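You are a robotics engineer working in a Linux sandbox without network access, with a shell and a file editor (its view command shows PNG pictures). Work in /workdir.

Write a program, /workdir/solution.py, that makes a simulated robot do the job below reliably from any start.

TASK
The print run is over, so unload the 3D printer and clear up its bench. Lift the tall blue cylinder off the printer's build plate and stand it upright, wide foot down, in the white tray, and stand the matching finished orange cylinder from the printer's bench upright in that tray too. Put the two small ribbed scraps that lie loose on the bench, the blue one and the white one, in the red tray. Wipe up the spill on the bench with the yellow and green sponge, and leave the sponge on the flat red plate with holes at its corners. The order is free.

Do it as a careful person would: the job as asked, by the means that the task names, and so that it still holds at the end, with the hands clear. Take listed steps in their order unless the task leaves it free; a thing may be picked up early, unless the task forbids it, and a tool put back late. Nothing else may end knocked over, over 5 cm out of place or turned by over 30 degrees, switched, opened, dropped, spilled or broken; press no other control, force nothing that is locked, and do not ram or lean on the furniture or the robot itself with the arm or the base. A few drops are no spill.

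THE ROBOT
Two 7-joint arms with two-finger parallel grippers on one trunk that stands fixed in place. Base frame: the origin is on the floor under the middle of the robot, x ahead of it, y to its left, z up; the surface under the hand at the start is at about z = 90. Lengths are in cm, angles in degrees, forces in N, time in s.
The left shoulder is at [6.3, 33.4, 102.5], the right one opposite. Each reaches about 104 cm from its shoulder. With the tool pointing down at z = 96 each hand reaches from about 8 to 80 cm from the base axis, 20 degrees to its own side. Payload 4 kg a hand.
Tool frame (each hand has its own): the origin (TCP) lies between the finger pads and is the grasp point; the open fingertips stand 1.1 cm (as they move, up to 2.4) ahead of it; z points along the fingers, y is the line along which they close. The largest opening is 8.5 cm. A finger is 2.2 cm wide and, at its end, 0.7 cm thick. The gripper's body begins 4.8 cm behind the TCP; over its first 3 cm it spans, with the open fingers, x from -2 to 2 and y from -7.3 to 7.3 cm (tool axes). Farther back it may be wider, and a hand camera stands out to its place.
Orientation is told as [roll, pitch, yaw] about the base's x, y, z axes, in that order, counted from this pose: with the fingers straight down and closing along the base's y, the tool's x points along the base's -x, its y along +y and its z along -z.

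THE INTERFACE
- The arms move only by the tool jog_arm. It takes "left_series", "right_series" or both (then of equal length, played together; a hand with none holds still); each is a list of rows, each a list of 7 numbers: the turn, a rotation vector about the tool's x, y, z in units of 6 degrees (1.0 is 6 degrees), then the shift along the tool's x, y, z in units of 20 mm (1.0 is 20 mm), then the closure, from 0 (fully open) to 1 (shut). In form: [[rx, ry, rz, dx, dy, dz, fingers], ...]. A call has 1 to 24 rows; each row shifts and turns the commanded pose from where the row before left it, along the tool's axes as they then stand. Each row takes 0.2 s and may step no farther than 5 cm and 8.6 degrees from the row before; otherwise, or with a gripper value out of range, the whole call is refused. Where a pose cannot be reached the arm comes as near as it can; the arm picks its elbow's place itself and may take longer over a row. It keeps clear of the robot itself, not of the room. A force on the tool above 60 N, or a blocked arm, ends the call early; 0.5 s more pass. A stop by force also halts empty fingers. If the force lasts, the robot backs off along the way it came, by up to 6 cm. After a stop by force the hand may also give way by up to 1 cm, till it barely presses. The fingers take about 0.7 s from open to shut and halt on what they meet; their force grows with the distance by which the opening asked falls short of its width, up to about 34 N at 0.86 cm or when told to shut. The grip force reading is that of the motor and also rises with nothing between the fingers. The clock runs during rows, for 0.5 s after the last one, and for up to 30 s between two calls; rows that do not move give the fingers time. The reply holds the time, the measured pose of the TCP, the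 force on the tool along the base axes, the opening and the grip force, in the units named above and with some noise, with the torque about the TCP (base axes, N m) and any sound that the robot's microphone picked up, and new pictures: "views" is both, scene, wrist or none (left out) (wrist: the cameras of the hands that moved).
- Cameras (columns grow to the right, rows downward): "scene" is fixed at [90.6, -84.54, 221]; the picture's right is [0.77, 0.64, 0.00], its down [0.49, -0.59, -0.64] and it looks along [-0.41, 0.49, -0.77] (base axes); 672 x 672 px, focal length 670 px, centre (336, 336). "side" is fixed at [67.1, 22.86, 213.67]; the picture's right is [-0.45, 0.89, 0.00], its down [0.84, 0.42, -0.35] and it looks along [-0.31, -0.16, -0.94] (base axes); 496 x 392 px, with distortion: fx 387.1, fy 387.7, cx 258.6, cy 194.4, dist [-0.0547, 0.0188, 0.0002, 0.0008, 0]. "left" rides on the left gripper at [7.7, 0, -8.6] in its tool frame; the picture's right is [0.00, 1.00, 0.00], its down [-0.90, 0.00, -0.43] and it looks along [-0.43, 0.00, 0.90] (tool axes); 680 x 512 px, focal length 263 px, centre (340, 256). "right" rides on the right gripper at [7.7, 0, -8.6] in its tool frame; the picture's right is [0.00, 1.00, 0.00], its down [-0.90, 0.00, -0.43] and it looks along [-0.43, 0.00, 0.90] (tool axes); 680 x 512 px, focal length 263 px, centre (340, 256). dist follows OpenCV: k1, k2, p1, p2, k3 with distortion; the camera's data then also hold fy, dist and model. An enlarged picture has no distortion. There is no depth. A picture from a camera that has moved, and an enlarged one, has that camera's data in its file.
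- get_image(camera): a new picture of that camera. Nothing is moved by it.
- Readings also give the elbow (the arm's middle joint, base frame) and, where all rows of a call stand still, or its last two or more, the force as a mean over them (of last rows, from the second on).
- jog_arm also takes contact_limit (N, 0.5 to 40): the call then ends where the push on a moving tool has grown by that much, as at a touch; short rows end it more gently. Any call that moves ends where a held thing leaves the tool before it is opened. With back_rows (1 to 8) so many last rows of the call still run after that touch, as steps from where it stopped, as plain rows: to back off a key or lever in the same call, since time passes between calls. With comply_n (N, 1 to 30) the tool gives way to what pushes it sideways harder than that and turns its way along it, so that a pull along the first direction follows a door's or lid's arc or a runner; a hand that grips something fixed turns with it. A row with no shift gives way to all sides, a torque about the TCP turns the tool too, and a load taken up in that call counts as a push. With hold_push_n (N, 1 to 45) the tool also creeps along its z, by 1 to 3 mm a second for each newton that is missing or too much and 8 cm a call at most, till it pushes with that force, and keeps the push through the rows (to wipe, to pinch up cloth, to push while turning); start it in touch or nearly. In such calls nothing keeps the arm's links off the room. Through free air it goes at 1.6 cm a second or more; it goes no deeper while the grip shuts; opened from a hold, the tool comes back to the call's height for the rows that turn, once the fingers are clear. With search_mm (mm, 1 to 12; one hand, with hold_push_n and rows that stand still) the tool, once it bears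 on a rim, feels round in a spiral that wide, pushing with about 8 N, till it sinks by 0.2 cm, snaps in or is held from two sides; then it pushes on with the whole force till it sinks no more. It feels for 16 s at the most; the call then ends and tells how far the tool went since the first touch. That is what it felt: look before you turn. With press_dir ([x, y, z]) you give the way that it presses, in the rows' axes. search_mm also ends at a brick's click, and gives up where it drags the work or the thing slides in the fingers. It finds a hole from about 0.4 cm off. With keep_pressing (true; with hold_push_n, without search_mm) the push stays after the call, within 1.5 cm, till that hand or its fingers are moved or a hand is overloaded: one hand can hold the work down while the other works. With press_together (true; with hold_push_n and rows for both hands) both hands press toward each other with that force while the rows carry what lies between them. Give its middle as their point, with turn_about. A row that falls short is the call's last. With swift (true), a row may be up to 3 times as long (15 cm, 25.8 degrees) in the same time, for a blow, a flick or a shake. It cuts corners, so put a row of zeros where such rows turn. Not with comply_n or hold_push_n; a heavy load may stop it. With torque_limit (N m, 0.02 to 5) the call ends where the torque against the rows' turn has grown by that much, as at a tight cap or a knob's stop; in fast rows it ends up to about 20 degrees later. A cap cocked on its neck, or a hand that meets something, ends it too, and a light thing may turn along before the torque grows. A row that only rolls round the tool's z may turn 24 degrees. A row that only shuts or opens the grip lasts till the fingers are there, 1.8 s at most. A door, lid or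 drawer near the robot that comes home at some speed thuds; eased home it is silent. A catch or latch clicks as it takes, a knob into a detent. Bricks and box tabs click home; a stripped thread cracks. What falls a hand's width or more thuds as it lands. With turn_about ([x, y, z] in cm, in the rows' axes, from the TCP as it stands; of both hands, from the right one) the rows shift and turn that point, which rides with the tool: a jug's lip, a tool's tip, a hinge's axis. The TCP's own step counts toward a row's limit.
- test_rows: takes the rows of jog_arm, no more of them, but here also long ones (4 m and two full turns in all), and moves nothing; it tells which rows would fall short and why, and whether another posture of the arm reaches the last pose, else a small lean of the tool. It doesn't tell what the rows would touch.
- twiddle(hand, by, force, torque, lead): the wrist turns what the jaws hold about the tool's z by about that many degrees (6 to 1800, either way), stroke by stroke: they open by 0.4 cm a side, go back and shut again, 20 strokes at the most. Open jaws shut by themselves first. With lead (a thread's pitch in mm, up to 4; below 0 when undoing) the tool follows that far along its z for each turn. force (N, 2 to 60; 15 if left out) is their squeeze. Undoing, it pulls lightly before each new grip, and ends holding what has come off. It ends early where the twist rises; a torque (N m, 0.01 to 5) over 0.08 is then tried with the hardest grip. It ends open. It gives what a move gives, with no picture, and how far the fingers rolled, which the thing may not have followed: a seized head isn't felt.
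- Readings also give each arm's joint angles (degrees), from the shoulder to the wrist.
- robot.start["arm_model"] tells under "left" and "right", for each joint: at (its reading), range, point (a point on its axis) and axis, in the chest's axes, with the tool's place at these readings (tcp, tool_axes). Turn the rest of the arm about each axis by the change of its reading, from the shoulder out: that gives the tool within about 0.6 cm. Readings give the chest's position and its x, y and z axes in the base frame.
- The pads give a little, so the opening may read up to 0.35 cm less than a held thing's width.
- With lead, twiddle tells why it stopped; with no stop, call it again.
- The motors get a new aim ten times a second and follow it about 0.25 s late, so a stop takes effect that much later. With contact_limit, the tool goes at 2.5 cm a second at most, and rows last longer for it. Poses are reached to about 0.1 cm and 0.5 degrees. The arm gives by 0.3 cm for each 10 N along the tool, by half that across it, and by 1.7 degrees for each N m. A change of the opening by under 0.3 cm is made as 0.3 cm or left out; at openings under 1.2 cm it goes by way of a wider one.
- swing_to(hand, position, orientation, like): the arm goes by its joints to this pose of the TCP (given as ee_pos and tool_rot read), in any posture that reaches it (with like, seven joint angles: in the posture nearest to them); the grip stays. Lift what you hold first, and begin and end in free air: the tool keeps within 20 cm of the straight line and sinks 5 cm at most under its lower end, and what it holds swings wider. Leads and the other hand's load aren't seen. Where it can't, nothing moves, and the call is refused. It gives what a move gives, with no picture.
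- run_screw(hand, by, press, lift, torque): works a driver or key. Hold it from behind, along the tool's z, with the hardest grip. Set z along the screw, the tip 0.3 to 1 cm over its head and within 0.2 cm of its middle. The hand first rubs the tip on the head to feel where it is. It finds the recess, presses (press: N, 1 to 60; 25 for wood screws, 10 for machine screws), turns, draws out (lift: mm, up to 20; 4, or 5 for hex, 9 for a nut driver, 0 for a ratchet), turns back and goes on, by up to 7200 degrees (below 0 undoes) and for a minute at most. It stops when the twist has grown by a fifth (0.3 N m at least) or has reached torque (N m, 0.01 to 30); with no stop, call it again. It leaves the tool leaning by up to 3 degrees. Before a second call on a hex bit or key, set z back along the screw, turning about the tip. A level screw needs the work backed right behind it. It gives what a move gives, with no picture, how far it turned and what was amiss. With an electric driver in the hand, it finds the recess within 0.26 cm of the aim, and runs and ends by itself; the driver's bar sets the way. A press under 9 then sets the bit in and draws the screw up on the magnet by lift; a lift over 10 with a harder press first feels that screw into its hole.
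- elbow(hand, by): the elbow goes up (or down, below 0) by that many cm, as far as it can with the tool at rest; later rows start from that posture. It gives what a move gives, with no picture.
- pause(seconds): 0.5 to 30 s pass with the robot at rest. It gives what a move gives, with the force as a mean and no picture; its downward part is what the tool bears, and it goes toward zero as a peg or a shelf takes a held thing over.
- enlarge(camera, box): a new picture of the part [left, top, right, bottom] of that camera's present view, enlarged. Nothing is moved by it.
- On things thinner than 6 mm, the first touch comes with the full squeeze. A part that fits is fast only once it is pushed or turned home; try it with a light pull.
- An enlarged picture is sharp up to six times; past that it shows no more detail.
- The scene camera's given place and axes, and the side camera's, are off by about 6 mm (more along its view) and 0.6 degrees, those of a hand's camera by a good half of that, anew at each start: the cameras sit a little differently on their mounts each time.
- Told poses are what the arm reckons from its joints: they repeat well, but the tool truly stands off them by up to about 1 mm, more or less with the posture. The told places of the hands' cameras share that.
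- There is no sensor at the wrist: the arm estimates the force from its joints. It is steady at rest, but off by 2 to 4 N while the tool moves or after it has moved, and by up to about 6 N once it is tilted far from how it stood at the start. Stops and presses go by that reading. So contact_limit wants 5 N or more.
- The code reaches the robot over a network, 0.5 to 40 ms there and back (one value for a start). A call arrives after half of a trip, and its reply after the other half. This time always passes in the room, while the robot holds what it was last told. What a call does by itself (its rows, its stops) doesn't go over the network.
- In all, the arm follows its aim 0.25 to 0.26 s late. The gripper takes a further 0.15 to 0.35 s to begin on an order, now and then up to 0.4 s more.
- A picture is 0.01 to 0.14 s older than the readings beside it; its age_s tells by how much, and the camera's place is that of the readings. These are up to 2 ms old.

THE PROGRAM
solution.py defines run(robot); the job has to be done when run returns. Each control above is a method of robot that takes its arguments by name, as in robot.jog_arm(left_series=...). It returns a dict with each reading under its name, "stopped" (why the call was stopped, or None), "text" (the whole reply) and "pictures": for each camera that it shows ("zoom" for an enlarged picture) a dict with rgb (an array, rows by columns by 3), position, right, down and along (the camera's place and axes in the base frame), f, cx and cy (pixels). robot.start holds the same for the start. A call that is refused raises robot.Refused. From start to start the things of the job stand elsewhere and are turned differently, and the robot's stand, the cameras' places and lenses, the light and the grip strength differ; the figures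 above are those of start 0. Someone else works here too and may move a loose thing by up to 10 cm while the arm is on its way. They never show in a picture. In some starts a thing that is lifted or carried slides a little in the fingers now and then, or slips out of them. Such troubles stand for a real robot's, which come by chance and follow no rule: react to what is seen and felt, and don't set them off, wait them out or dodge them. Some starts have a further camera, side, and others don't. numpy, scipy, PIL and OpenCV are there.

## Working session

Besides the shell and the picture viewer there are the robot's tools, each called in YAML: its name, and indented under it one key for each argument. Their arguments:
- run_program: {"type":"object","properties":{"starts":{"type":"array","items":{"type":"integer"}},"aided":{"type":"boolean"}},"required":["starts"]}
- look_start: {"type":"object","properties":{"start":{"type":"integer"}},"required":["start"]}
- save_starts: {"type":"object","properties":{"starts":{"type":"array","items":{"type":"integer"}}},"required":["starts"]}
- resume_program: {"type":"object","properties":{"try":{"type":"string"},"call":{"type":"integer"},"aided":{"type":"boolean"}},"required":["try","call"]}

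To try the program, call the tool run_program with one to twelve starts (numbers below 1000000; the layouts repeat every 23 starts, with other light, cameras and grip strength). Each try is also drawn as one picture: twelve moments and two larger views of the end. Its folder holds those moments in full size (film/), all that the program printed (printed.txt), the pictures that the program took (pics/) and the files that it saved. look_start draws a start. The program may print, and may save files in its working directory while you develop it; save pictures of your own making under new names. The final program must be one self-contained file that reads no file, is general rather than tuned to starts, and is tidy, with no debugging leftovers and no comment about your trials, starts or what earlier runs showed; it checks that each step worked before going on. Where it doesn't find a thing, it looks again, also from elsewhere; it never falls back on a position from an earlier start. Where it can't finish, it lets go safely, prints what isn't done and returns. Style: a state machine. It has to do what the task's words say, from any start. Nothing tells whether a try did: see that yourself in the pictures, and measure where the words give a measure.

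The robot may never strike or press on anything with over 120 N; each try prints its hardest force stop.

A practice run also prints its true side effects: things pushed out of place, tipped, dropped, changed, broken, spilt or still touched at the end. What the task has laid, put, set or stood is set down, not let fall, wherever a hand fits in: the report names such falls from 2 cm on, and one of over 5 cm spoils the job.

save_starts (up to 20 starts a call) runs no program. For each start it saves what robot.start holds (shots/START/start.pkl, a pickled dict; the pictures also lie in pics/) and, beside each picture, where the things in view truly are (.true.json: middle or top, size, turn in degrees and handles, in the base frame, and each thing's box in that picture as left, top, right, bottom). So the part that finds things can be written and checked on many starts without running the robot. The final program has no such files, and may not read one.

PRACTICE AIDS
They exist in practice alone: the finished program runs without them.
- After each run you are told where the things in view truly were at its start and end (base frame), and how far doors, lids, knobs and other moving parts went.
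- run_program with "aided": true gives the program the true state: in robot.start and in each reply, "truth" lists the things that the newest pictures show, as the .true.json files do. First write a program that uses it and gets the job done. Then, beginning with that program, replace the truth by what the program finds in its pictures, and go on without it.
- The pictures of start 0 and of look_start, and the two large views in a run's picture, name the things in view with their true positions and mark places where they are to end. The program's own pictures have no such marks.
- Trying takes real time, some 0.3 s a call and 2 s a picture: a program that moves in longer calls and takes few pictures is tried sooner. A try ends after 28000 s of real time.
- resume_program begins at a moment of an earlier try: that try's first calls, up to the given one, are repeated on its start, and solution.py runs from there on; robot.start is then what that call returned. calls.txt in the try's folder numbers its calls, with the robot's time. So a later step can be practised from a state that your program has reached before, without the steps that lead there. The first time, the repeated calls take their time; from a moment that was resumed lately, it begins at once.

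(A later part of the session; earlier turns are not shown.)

```bash
cd /workdir && cat src/6_job.py
```

```text
# ---------------------------------------------------------------------------- the job

CHORES = {WHITE_SCRAP: RED_TRAY, BLUE_SCRAP: RED_TRAY, SPONGE: PLATE,
          BLUE_CYLINDER: WHITE_TRAY, ORANGE_CYLINDER: WHITE_TRAY}
MOST_TRIES, MOST_DRAWS, MOST_WIPES, MOST_INSPECTIONS = 9, 5, 6, 3
LOOK_FROM = {WHITE_TRAY: 38, RED_TRAY: 32, PLATE: 31, SPONGE: 29, SPILL: 31, BLUE_SCRAP: 28, WHITE_SCRAP: 28,
             BLUE_CYLINDER: 32, ORANGE_CYLINDER: 32}
WIDTH_HELD = {SPONGE: (4.0, 6.5), **dict.fromkeys(CYLINDERS, (2.6, 3.5)), **dict.fromkeys(SCRAPS, (0.4, 3.4))}
UNKNOWN_ROOM = [Block(np.array([100.0, 0.0]), 0, (48, 200), 0, 200), Block(np.array([60.0, 0.0]), 0, (45, 200), 0, 106)]


class State(Enum):
    SURVEY = auto()
    CHOOSE = auto()
    FIND = auto()
    REACH = auto()
    DRAW_OUT = auto()
    GRIP = auto()
    WIPE = auto()
    CARRY = auto()
    SET_DOWN = auto()
    CHECK = auto()
    RECOVER = auto()
    GIVE_UP = auto()
    INSPECT = auto()
    FINISH = auto()
    END = auto()


class Job:
    """The state machine: each state is the method of its name, and gives the next state."""

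    def __init__(self, robot):
        self.arms = [Arm(robot, hand) for hand in ("right", "left")]
        self.first_views = {arm: View(robot.start["pictures"][arm.hand], arm.tool, arm.width)
                            for arm in self.arms if arm.hand in robot.start["pictures"]}
        self.bench = Bench()
        self.arm, self.name, self.plan = self.arms[0], None, None
        self.done, self.slipped, self.tries = set(), set(), Counter()
        self.wiped, self.rechecked = False, None

    def run(self):
        state = State.SURVEY
        while state is not State.END:
            try:
                state = getattr(self, state.name.lower())()
            except TROUBLES as trouble:
                print(f"{state.name.lower()} ({self.name}): {trouble}")
                state = State.END if state is State.FINISH else State.RECOVER
        self.report()

    # -- states

    def survey(self):
        """Look over the bench with both hands, find the printer, then the rest."""
        self.tries[State.SURVEY] += 1
        inner_first = sorted(self.arms, key=lambda arm: arm.side * arm.tool.origin[1])
        views = [view for arm in inner_first for view in self.look_around(arm)]
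        if not self.find_the_printer(views):
            raise Setback("the printer is nowhere to be seen")
        for name in (RED_TRAY, SPONGE, PLATE, WHITE_TRAY, *CYLINDERS, SPILL, *SCRAPS):
            self.bench.locate(name, views)
        for view in views:
            self.bench.note_ground(view)
        return State.CHOOSE

    def choose(self):
        """Take the chores in turn; one that keeps failing waits till the others have been tried."""
        waiting = [name for name in CHORES if name not in self.done and self.tries[name] < MOST_TRIES]
        if not waiting:
            return State.INSPECT
        self.name = min(waiting, key=lambda name: self.tries[name] // 3)
        return State.FIND

    def find(self):
        """Look closely at where the thing is to go, and then at the thing."""
        needs_wiping = self.name == SPONGE and not self.wiped and self.tries[SPILL] == 0
        if needs_wiping and not self.sight(SPILL):
            self.tries[SPILL] = MOST_WIPES
        for name in (CHORES[self.name], self.name):
            if not self.sight(name):
                self.tries[self.name] += 2
                raise Setback(f"the {name} is nowhere to be seen")
        fell_there = self.name in self.slipped and self.tries[self.name] < 4
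        if self.in_place(self.name) and not self.wants_wiping() and not fell_there:
            self.done.add(self.name)
            return State.CHOOSE
        return State.REACH

    def reach(self):
        """Choose the arm and the grasp, and bring the hand to the start of its way in."""
        thing = self.bench.things[self.name]
        blocks = self.bench.blocks(self.name) + [MAST]
        may_be_drawn = self.name in SCRAPS and thing.pose.origin[2] == BENCH and self.tries[State.DRAW_OUT] < MOST_DRAWS
        least, plenty = (0.1, 0.8) if self.name in SCRAPS or self.in_printer(thing) else (0.25, 1.5)
        grasps = list(self.grasps(thing))
        options = []
        for arm in self.arms:
            for plan in distinct_plans(arm.ranked(grasps, blocks, least + 0.2 * may_be_drawn, plenty), 3):
                cost = plan.cost + self.outlook(arm.imagined(plan, thing)) + self.stretch(arm, thing.middle) / 25
                options.append((cost, arm, plan))
        for _, arm, plan in sorted(options, key=lambda option: option[0]):
            self.take_turn(arm)
            arm.fingers(plan.opening)
            if self.reach_level(arm, plan) if self.in_printer(thing) else self.approach(arm, plan):
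                return State.GRIP
        if may_be_drawn:
            return State.DRAW_OUT
        raise Setback("there is no clear way to grasp it")

    def draw_out(self):
        """Slide a scrap that lies too tight for a grasp into the open, under the shut fingertips."""
        self.tries[State.DRAW_OUT] += 1
        scrap, blocks = self.bench.things[self.name], self.bench.blocks(self.name) + [MAST]
        ways, least = self.bench.ways_into_the_open(scrap)[:3], max(0.25 - 0.15 * self.tries[State.DRAW_OUT], -0.2)
        for way, arm in itertools.product(ways, sorted(self.arms, key=lambda arm: self.stretch(arm, scrap.middle))):
            for plan in itertools.islice(arm.ranked(scrap_presses(scrap, way), blocks, least, 0.8), 8):
                stroke = Plan(plan.pose, -way, 0.0, 0.0)
                if arm.slack(stroke.hover) > 0 and arm.room(stroke, blocks, least, 1) >= least:
                    self.take_turn(arm)
                    arm.fingers(0)
                    if self.approach(arm, plan):
                        self.drag(arm, plan, way)
                        scrap.pose = scrap.pose.shifted(way)
                        return State.FIND
        raise Setback("there is no clear way to grasp it or to draw it out")

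    def grip(self):
        """Go in, watching that the thing is still there, close the fingers and lift."""
        arm, plan = self.arm, self.plan
        thing = self.bench.things[self.name]
        arm.way_out = [plan.hover]
        self.follow_thing(thing)
        if self.name in CYLINDERS:
            arm.slide(plan.pose.shifted(-6.2 * unit(plan.way_in)), contact_limit=10)
            self.follow_thing(thing)
        arm.slide(plan.pose.shifted(-1.5 * unit(plan.way_in)), contact_limit=8)
        if arm.feel(plan.pose, 0.3, 7) > 0.35:
            raise Setback("the hand met something on its way in")
        gently = np.arange(1.3, plan.opening - 0.3, 0.5)[::-1] if self.name in SCRAPS else ()
        arm.fingers(SPONGE_SQUEEZED if self.name == SPONGE else 0, by_way_of=gently)
        arm.held = pinched(self.bench.things.pop(self.name), arm.tool)
        if not self.width_fits(arm):
            raise Setback(f"the fingers closed to {arm.width} cm")
        arm.way_out = self.way_up(arm, plan, thing)
        arm.back_out()
        if not self.holds(arm):
            raise Setback("it is not in the hand")
        return State.WIPE if self.wants_wiping() else State.CARRY

    def wipe(self):
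        """Rub the sponge over what is left of the spill, then look whether it is gone."""
        arm, spill = self.arm, self.bench.things[SPILL]
        self.tries[SPILL] += 1
        stain = points_within(grown_outline(spill.outline, 0.7), 0.7)
        for start, end in wiping_lanes(arm, stain, self.obstacles(arm)):
            self.stroke(arm, start, end)
        view = self.look_at([arm], spill.outline, max(22, 3 * np.ptp(spill.outline, axis=0).max()))
        if view is None:
            raise Setback("there is no place to see the spill from")
        self.wiped = self.is_clean(view)
        return State.WIPE if self.wants_wiping() else State.CARRY

    def carry(self):
        """Bring the thing over its place, and see that this place has not moved meanwhile."""
        arm, goal = self.arm, self.bench.things[CHORES[self.name]]
        if abs(arm.joints[2]) > 90:
            self.park(arm)
        giving_up = self.tries[self.name] >= MOST_TRIES
        if not any(self.bring_to(arm, self.ways_down(arm, only_resting)) for only_resting in (giving_up, True)):
            raise Setback("there is no clear place to set it down")
        view = self.look(arm)
        if goal.depth_in(arm.load().middle) < 0 or view.sees(goal.skin()).mean() < 0.5:
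            return State.SET_DOWN
        seen = self.bench.find(goal.name, [view])
        if goal is self.rechecked and (seen is None or moved(goal, seen) < 3.0):
            return State.SET_DOWN
        if seen is not None:
            self.bench.things[goal.name] = seen
            if moved(goal, seen) < 1.2:
                return State.SET_DOWN
        elif self.sight(goal.name, [arm]):
            self.rechecked = self.bench.things[goal.name]
        else:
            raise Setback(f"the {goal.name} is nowhere to be seen")
        self.tries[self.name] += 0.5
        return State.CARRY

    def set_down(self):
        """Lower the thing till it bears on what is below, let go and rise clear of it."""
        arm, plan = self.arm, self.plan
        arm.way_out = [plan.hover]
        load = Thing(self.name, plan.pose @ arm.held.pose)
        floor = self.bench.floor_at(load.middle, self.name)
        rest = plan.pose if self.name in SCRAPS else plan.pose.shifted((floor - load.skin()[:, 2].min()) * UP)
        overshoot = 0.0 if self.name in SCRAPS else 1.5
        left = arm.feel(rest.shifted(1.2 * UP), 1.0, 7)
        early = left + 1.2 if left > 0.3 else arm.feel(rest.shifted(-overshoot * UP), 0.12, 5.5) - overshoot
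        if early > 1.1:
            raise Setback(f"it met something {early:.1f} cm above its place")
        self.let_go(arm, plan.opening)
        self.slipped.discard(self.name)
        return State.CHECK

    def check(self):
        """Look at what was set down."""
        if self.sight(self.name) and self.in_place(self.name) and not self.wants_wiping():
            self.done.add(self.name)
        else:
            self.tries[self.name] += 1
        return State.CHOOSE

    def recover(self):
        """After a setback: see whether the hand still holds the thing, and get back into the open."""
        for arm in self.arms:
            arm.settle()
        if self.name is None:
            return State.SURVEY if self.tries[State.SURVEY] < 3 else State.FINISH
        arm = self.arm
        self.tries[self.name] += 1
        if self.plan is not None:
            arm.failures.append(self.plan)
        if self.tries[self.name] > MOST_TRIES + 3:
            return State.FINISH if arm.held is None else State.GIVE_UP
        if arm.held is not None and not self.holds(arm):
            self.bench.note_drop(arm.load())
            arm.held = None
            self.slipped.add(self.name)
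            arm.fingers(CYLINDER_LET_GO if self.name in CYLINDERS else max(arm.width, 0.5))
            if self.name in CYLINDERS and arm.tool.axes[2, 2] < -0.9:
                arm.way_out = [self.above(arm, self.bench.things[self.name])]
        way_out, arm.way_out = arm.way_out, []
        for pose in way_out:
            arm.slide(pose)
        if arm.drooping:
            self.straighten(arm)
        if arm.held is None:
            return State.CHOOSE
        return State.WIPE if self.wants_wiping() else State.CARRY

    def give_up(self):
        """Lower a thing that can't be brought anywhere till it bears, and let go of it there."""
        arm = self.arm
        with suppress(Setback):
            arm.feel(arm.tool.shifted((BENCH - 1.5 - arm.load().skin()[:, 2].min()) * UP), 0.3, 6)
        self.let_go(arm, min(arm.width + 2.5, FULLY_OPEN))
        return State.CHOOSE

    def inspect(self):
        """See that everything is still where it was put, and reopen any chore that does not hold."""
        self.tries[State.INSPECT] += 1
        before = set(self.done)
        for goal in (WHITE_TRAY, RED_TRAY, PLATE):
            names = [name for name in before if CHORES[name] == goal]
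            view = self.look_closely(goal, self.arms) if names else None
            for name in names:
                found = view is not None and self.bench.locate(name, [view]) is not None
                if not (found and self.in_place(name)):
                    self.done.discard(name)
        for spill in self.bench.known(SPILL) if self.wiped else ():
            view = self.look_at(self.arms, spill.outline, LOOK_FROM[SPILL])
            if view is not None and not self.is_clean(view):
                self.wiped = False
                self.done.discard(SPONGE)
        again = self.done != before and self.tries[State.INSPECT] < MOST_INSPECTIONS
        return State.CHOOSE if again else State.FINISH

    def finish(self):
        """Take both hands clear."""
        for arm in (self.arm, self.other(self.arm)):
            self.park(arm)
        return State.END

    def report(self):
        missing = [f"the {name} is not {'on' if goal == PLATE else 'in'} the {goal}"
                   for name, goal in CHORES.items() if name not in self.done]
        missing += [] if self.wiped else ["the spill is not wiped up"]
        print("Not done: " + "; ".join(missing) + "." if missing else "The job is done.")

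    # -- getting about

    def other(self, arm):
        return self.arms[1 - self.arms.index(arm)]

    def obstacles(self, arm):
        room = [] if PRINTER in self.bench.things else UNKNOWN_ROOM
        return self.bench.blocks() + room + self.other(arm).blocks() + [MAST]

    @staticmethod
    def stretch(arm, point):
        return float(np.linalg.norm((point - arm.shoulder)[:2]))

    def go(self, arm, pose, onward=()):
        """Travel to the pose; a load stays over the bench if there is such a way."""
        for least_x in (-np.inf,) if arm.held is None else (self.bench.safe_x, -np.inf):
            poses = arm.route(pose, self.obstacles(arm), onward, least_x)
            if poses is not None:
                arm.travel(poses)
                return True
        return False

    def approach(self, arm, plan, by=None):
        """Take up the plan and go to the start of its way in, directly or by a straight last stretch."""
        self.plan = plan
        if by is None:
            return self.go(arm, plan.hover, [plan.pose])
        if not self.go(arm, by, [plan.hover, plan.pose]):
            return False
        arm.slide(plan.hover)
        return True

    def reach_level(self, arm, plan):
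        """A level hand is only handy in the arm's plain posture, so take that up on the way."""
        if not self.go(arm, arm.threshold(plan.hover)):
            return False
        if not arm.regular or abs(arm.joints[2]) > 25:
            arm.untwist()
        return arm.regular and self.approach(arm, plan) and arm.regular
< truncated lines 320-327 >
...nd cannot get out of the way")
        if arm.twisted:
            arm.untwist(ahead=42)

    def straighten(self, arm):
        """Take a hand whose elbow has sunk up into free air, and swing the arm to its plain posture there."""
        _, y, _, twist, _, _ = arm.present_stance()
        for x, outward in itertools.product((30, 25), (0, 15, 30)):
            stance = np.array([x, y + arm.side * outward, 126, np.clip(twist, 35, 325), 0, 0])
            poses = arm.route(arm.pose_of(stance), self.obstacles(arm))
            if poses is not None:
                arm.move(poses)
                arm.untwist()
                return

    def take_turn(self, arm):
        """Make this the working arm, with the other one out of its way."""
        for idle in self.arms:
            if idle.held is None and (idle is not arm or idle.twisted):
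                self.park(idle)
        self.arm = arm

    # -- looking

    def look(self, arm):
        """A picture from the hand; what it holds is measured anew and then left out of account."""
        view = arm.look()
        if arm.held is not None:
            if arm.held.name not in SCRAPS:
                seen = find_in_hand(view, arm.load())
                if seen is not None:
                    arm.take_load(seen)
            view.hide(arm.load())
        return view

    def look_around(self, arm):
        """Pictures of the middle of the bench and of this arm's side; they also calibrate its camera."""
        views = []
        for x, y, yaw in ((35, 14, 0), (33, 45, 45), (30, 58, 85)):
            if self.go(arm, Pose(np.array([x, arm.side * y, 125.0]), attitude(arm.side * yaw))):
                views.append(arm.look())
        if not views:
            raise Setback("the hand cannot get over the bench")
        arm.mount = mount_error(views + [view for owner, view in self.first_views.items() if owner is arm])
        for view in views:
            view.correct(arm.mount)
        return views

    def find_the_printer(self, views):
        """Find the printer's buttons, looking along the bench if need be, and then look at them closely."""
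        found = self.bench.locate(PRINTER, views)
        for y in (-20, -45, -65, 10, 35):
            if found is None:
                view = self.look_at(self.arms, np.array([[62.0, y, PRINT_BUTTON[2]]]), 48, (45, 35, 55))
                found = view and self.bench.locate(PRINTER, [view])
        if found is None:
            return False
        buttons = found.pose.outward(PRINT_BUTTON + lattice([-2], (0, -6), [0]))
        view = self.look_at(self.arms, buttons, 27, (40, 30, 50))
        if view is not None:
            self.bench.locate(PRINTER, [view])
        return True

    def look_at(self, arms, points, distance, pitches=(0, 18, -15, 35), but=None):
        """A view of the points from the nearest of these arms that can get one, or None."""
        sights = self.bench.blocks(but)
        room = self.bench.blocks() + [MAST] + ([] if PRINTER in self.bench.things else UNKNOWN_ROOM)
        for arm in sorted(arms, key=lambda arm: self.stretch(arm, points.mean(0)) - 14 * (arm is self.arm)):
            plans = arm.ranked(viewpoints(arm, points, distance, sights, pitches), room, 2.0, 3.5)
            for plan in itertools.islice(plans, 4):
                self.take_turn(arm)
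                if self.approach(arm, plan):
                    return self.look(arm)
        return None

    def look_closely(self, name, arms):
        """Look at where the thing was last seen; gives the view if it shows the thing."""
        for _ in range(2):
            old = self.bench.things[name]
            if self.in_printer(old):
                view = self.look_at(arms, old.skin()[::7], 44, (62, 55, 70), but=name)
            else:
                view = self.look_at(arms, landmarks(old), LOOK_FROM[name], but=name)
            if view is None:
                return None
            self.bench.note_moves(view, but=[name])
            new = self.bench.locate(name, [view])
            if new is None:
                return None
            self.bench.note_ground(view)
            for tray in self.bench.known(RED_TRAY):
                if name in (RED_TRAY, *SCRAPS) and tray.depth_in(new.middle) > 0:
                    self.bench.litter = find_litter(view, tray, [new] if name in SCRAPS else [])
            if np.linalg.norm(new.middle - old.middle) < 5:
                break
        return view

    def sight(self, name, arms=None):
        """Get a close look at the thing, searching the bench for it if it is not where it was."""
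        arms, printer = arms or self.arms, self.bench.things[PRINTER].pose.origin
        if name == BLUE_CYLINDER and name not in self.bench.things:
            self.bench.things[name] = flat_thing(name, *printer[:2], 0, BUILD_PLATE)
        places = [thing.middle * (1, 1, 0) for thing in self.bench.known(name)]
        if places and self.look_closely(name, arms):
            return True
        grid = [printer + (x, y, 0) for x in (-25, -46) for y in (-12, 12, -38, 38, -64)]
        grid.sort(key=lambda point: np.linalg.norm(point - (places or [printer])[0]))
        for place in [place for place in places if self.bench.in_work_area(place)] + grid:
            view = self.look_at(arms, place + lattice((-2, 2), (-2, 2), [BENCH + 0.5]), 40)
            if view is not None:
                self.bench.note_moves(view, but=[name])
                if self.bench.locate(name, [view]) and self.look_closely(name, arms):
                    return True
        return False

    def follow_thing(self, thing):
        """Look once more at the thing about to be grasped, and aim at where it is now."""
        arm, plan = self.arm, self.plan
        view, old = self.look(arm), self.bench.things[thing.name]
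        blocks = self.bench.blocks(thing.name)
        in_sight = thing.name not in SCRAPS or hidden_share(view.camera.origin, landmarks(old), blocks) < 0.1
        new = self.bench.find(thing.name, [view])
        if new is None and not in_sight:
            return
        if new is None:
            raise Setback("it is no longer there")
        if self.in_printer(new):
            sight = unit((new.middle - view.camera.origin) * (1, 1, 0))
            doubt = 0.4 + 0.003 * np.linalg.norm(new.middle - view.camera.origin) ** 2
            error = np.clip((new.middle - old.middle) @ sight, -doubt, doubt) if doubt > 1.5 else 0
            new = Thing(new.name, new.pose.shifted(-error * sight))
        if moved(old, new) > (1.3 if in_sight and not self.in_printer(new) else 2.0):
            self.bench.things[thing.name] = new
            raise Setback("it has been moved")
        aimed = Plan(plan.pose.shifted(new.middle - old.middle), plan.way_in, plan.opening, plan.cost)
        if in_sight and arm.room(aimed, blocks, 0, 1) > min(0.3, arm.room(plan, blocks, 0, 1) - 0.05):
            self.bench.things[thing.name], plan.pose = new, aimed.pose

    def is_clean(self, view):
        remains, seen = spill_remains(view, self.bench.things[SPILL])
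        return seen > 0.9 and len(remains) < 2

    # -- judging

    def wants_wiping(self):
        return self.name == SPONGE and not self.wiped and self.tries[SPILL] < MOST_WIPES

    @staticmethod
    def in_printer(thing):
        return thing.name in CYLINDERS and thing.upright and thing.pose.origin[2] > BUILD_PLATE - 1

    def in_place(self, name):
        thing, goal = self.bench.things[name], self.bench.things[CHORES[name]]
        if name in CYLINDERS:
            return thing.upright and goal.depth_in(thing.pose.origin) > FOOT_RADIUS + TRAY_WALL - 0.4
        return goal.depth_in(thing.middle) > (3.0 if name == SPONGE else TRAY_WALL + 0.3)

    @staticmethod
    def width_fits(arm):
        low, high = WIDTH_HELD[arm.held.name]
        return low < arm.width < high

    def holds(self, arm):
        """Rigid things show by the opening; the sponge has to be seen between the fingers."""
        arm.settle()
        if not self.width_fits(arm) or arm.held.name != SPONGE:
            return self.width_fits(arm)
        seen = find_in_hand(arm.look(), arm.load())
        if seen is not None:
            arm.take_load(seen)
        return seen is not None

    # -- handling

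    def grasps(self, thing):
        if thing.name in SCRAPS:
            return scrap_grasps(thing)
        if thing.name == SPONGE:
            return sponge_grasps(thing)
        if self.in_printer(thing):
            return printer_grasps(thing, self.bench.things[PRINTER])
        return standing_cylinder_grasps(thing) if thing.upright else fallen_cylinder_grasps(thing)

    def way_up(self, arm, plan, thing):
        """Poses that lift the grasped thing no higher than need be; one at the bench's edge is taken in from there."""
        if self.in_printer(thing):
            return [arm.tool.shifted(0.8 * UP), plan.hover.shifted(0.8 * UP)]
        if thing.name in SCRAPS and self.bench.things[RED_TRAY].depth_in(thing.middle) > 0:
            return [plan.pose.shifted(-0.62 * plan.way_in)]
        lift = 2.6 * UP if thing.name in CYLINDERS and thing.upright else -plan.way_in
        inward = (self.bench.safe_x - thing.middle[0]) * heading(0)
        low = plan.pose.shifted(inward + 1.5 * UP)
        legs = [Plan(low, way, arm.width, 0.0) for way in (inward, 1.5 * UP - lift)]
        if inward[0] > 2 and len(list(arm.ranked(legs, self.obstacles(arm), 1.0, 1.0))) == len(legs):
            return [legs[0].hover, low, legs[1].hover]
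        return [plan.pose.shifted(lift)]

    def set_downs(self, arm):
        """Ways to put the held thing in its place."""
        held, goal = arm.held, self.bench.things[CHORES[self.name]]
        if held.name in SCRAPS:
            spots = lattice(np.arange(-3.6, 3.7, 1.2), np.arange(-2.4, 2.5, 1.2), [TRAY_FLOOR])
            places = [(goal.pose.outward(spot), 0.15 * np.linalg.norm(spot)) for spot in spots]
            return loose_set_downs(held, places, min(arm.width, 3.2) + 1.2)
        if held.name == SPONGE:
            top = goal.pose.outward(SIZE[PLATE][2] * UP)
            places = [(top, goal.yaw + half_turn + askew, abs(askew) / 5)
                      for half_turn in (0, 180) for askew in (0, 10, -10, 20, -20)]
            return upright_set_downs(held, places, 4.0, SPONGE_LET_GO)
        others = [thing for thing in self.bench.known(*CYLINDERS) if thing.name != held.name]
        return upright_set_downs(held, tray_places(goal, others), 6.5, CYLINDER_LET_GO)

    def resting_places(self, arm):
        """Ways to put the held thing on a bare part of the bench, where it can be grasped anew."""
        goal = self.bench.things[CHORES[self.name]]
        places = [(spot, 10 + (np.linalg.norm(spot - goal.middle) + np.linalg.norm(spot - arm.tool.origin)) / 40)
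                  for spot in self.bench.bare_spots(2.5 if self.name in SCRAPS else 5.5)]
        nearest = sorted(places, key=lambda place: place[1])[:20]
        if self.name in SCRAPS:
            return loose_set_downs(arm.held, nearest, arm.width + 1.5)
        opening = SPONGE_LET_GO if self.name == SPONGE else CYLINDER_LET_GO
        turned = [(spot, yaw, cost) for spot, cost in places for yaw in range(0, 360, 12)]
        return itertools.chain(upright_set_downs(arm.held, turned, 5.0, opening),
                               loose_set_downs(arm.held, [(spot, cost + 30) for spot, cost in nearest], opening))

    def ways_down(self, arm, only_resting=False):
        """The ways to put the held thing down, the best first."""
        plans = itertools.chain(self.resting_places(arm), () if only_resting else self.set_downs(arm))
        blocks = self.bench.blocks(self.name, *[PLATE] * (self.name == SPONGE)) + [MAST]
        return arm.ranked(plans, blocks, *((0.15, 0.8) if self.name in SCRAPS else (0.7, 2.0)))

    def outlook(self, arm):
        """The cost of all that this arm still has to do with what it holds."""
        cost = min((plan.cost for plan in itertools.islice(self.ways_down(arm), 1)), default=50)
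        if self.wants_wiping():
            places = [(self.bench.things[SPILL].middle, yaw, 0) for yaw in range(0, 360, 30)]
            cost += 20 * all(arm.slack(plan.pose) < 12 for plan in upright_set_downs(arm.held, places, 0, 0))
        return cost

    def bring_to(self, arm, plans):
        return any(self.approach(arm, plan, entry) for plan in itertools.islice(plans, 5)
                   for entry in (*self.low_entries(arm, plan), None))

    def low_entries(self, arm, plan):
        """Poses beside the tray from which a scrap comes in just over the rim, so that it can't fall far."""
        if self.name not in SCRAPS or np.linalg.norm(plan.hover.origin - arm.tool.origin) < 10:
            return []
        stretches = [Plan(plan.hover, 13 * heading(yaw), arm.width, 0.0) for yaw in range(0, 360, 20)]
        for stretch in stretches:
            stretch.cost = np.linalg.norm(stretch.hover.origin - arm.tool.origin) / 5
        return [stretch.hover for stretch in itertools.islice(arm.ranked(stretches, self.obstacles(arm), 0.6, 1.0), 3)]

    def let_go(self, arm, opening):
        """Open the fingers and rise till they are above the thing."""
        thing = arm.load()
        arm.held = None
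        arm.fingers(opening)
        self.bench.note_drop(thing)
        arm.way_out = [self.above(arm, thing)]
        arm.back_out()

    @staticmethod
    def above(arm, thing):
        """The tool's pose once it has risen till the fingers are clear of the thing."""
        rise = max(thing.skin()[:, 2].max(), BENCH + 3.5) + 3.0 - arm.tool.outward(fingertip(arm.width) * UP)[2]
        return arm.tool.shifted(max(rise, 0) * UP)

    @staticmethod
    def drag(arm, plan, way):
        """Come down on the scrap, draw it that way under a light push, and lift off."""
        arm.way_out = [plan.hover]
        arm.slide(plan.pose.shifted(0.7 * UP), contact_limit=8)
        if arm.feel(plan.pose.shifted(-0.5 * UP), 0.12, 5) > 1.0:
            raise Setback("the hand met something on its way in")
        arm.follow(arm.line(arm.tool.shifted(way), 0.5), hold_push_n=7, press_dir=(-UP @ arm.tool.axes).tolist())
        arm.way_out = [arm.tool.shifted(-plan.way_in)]
        arm.back_out()

    def stroke(self, arm, start, end):
        """Press the sponge on the bench at one end of a lane, and rub to the other end and back."""
        if not self.go(arm, start.shifted(3.0 * UP)):
            return
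        arm.way_out = [arm.tool]
        arm.slide(start.shifted(1.0 * UP), contact_limit=7)
        arm.feel(start.shifted(-0.7 * UP), 0.15, 5)
        for target in (end, start):
            arm.way_out = [Pose(((start.origin + end.origin) / 2) + 3.0 * UP, start.axes)]
            level = target.shifted((arm.tool.origin[2] - target.origin[2]) * UP)
            arm.slide(level, 1.0, hold_push_n=6)
        arm.way_out = [start.shifted(3.0 * UP)]
        arm.back_out()


def run(robot):
    Job(robot).run()
```

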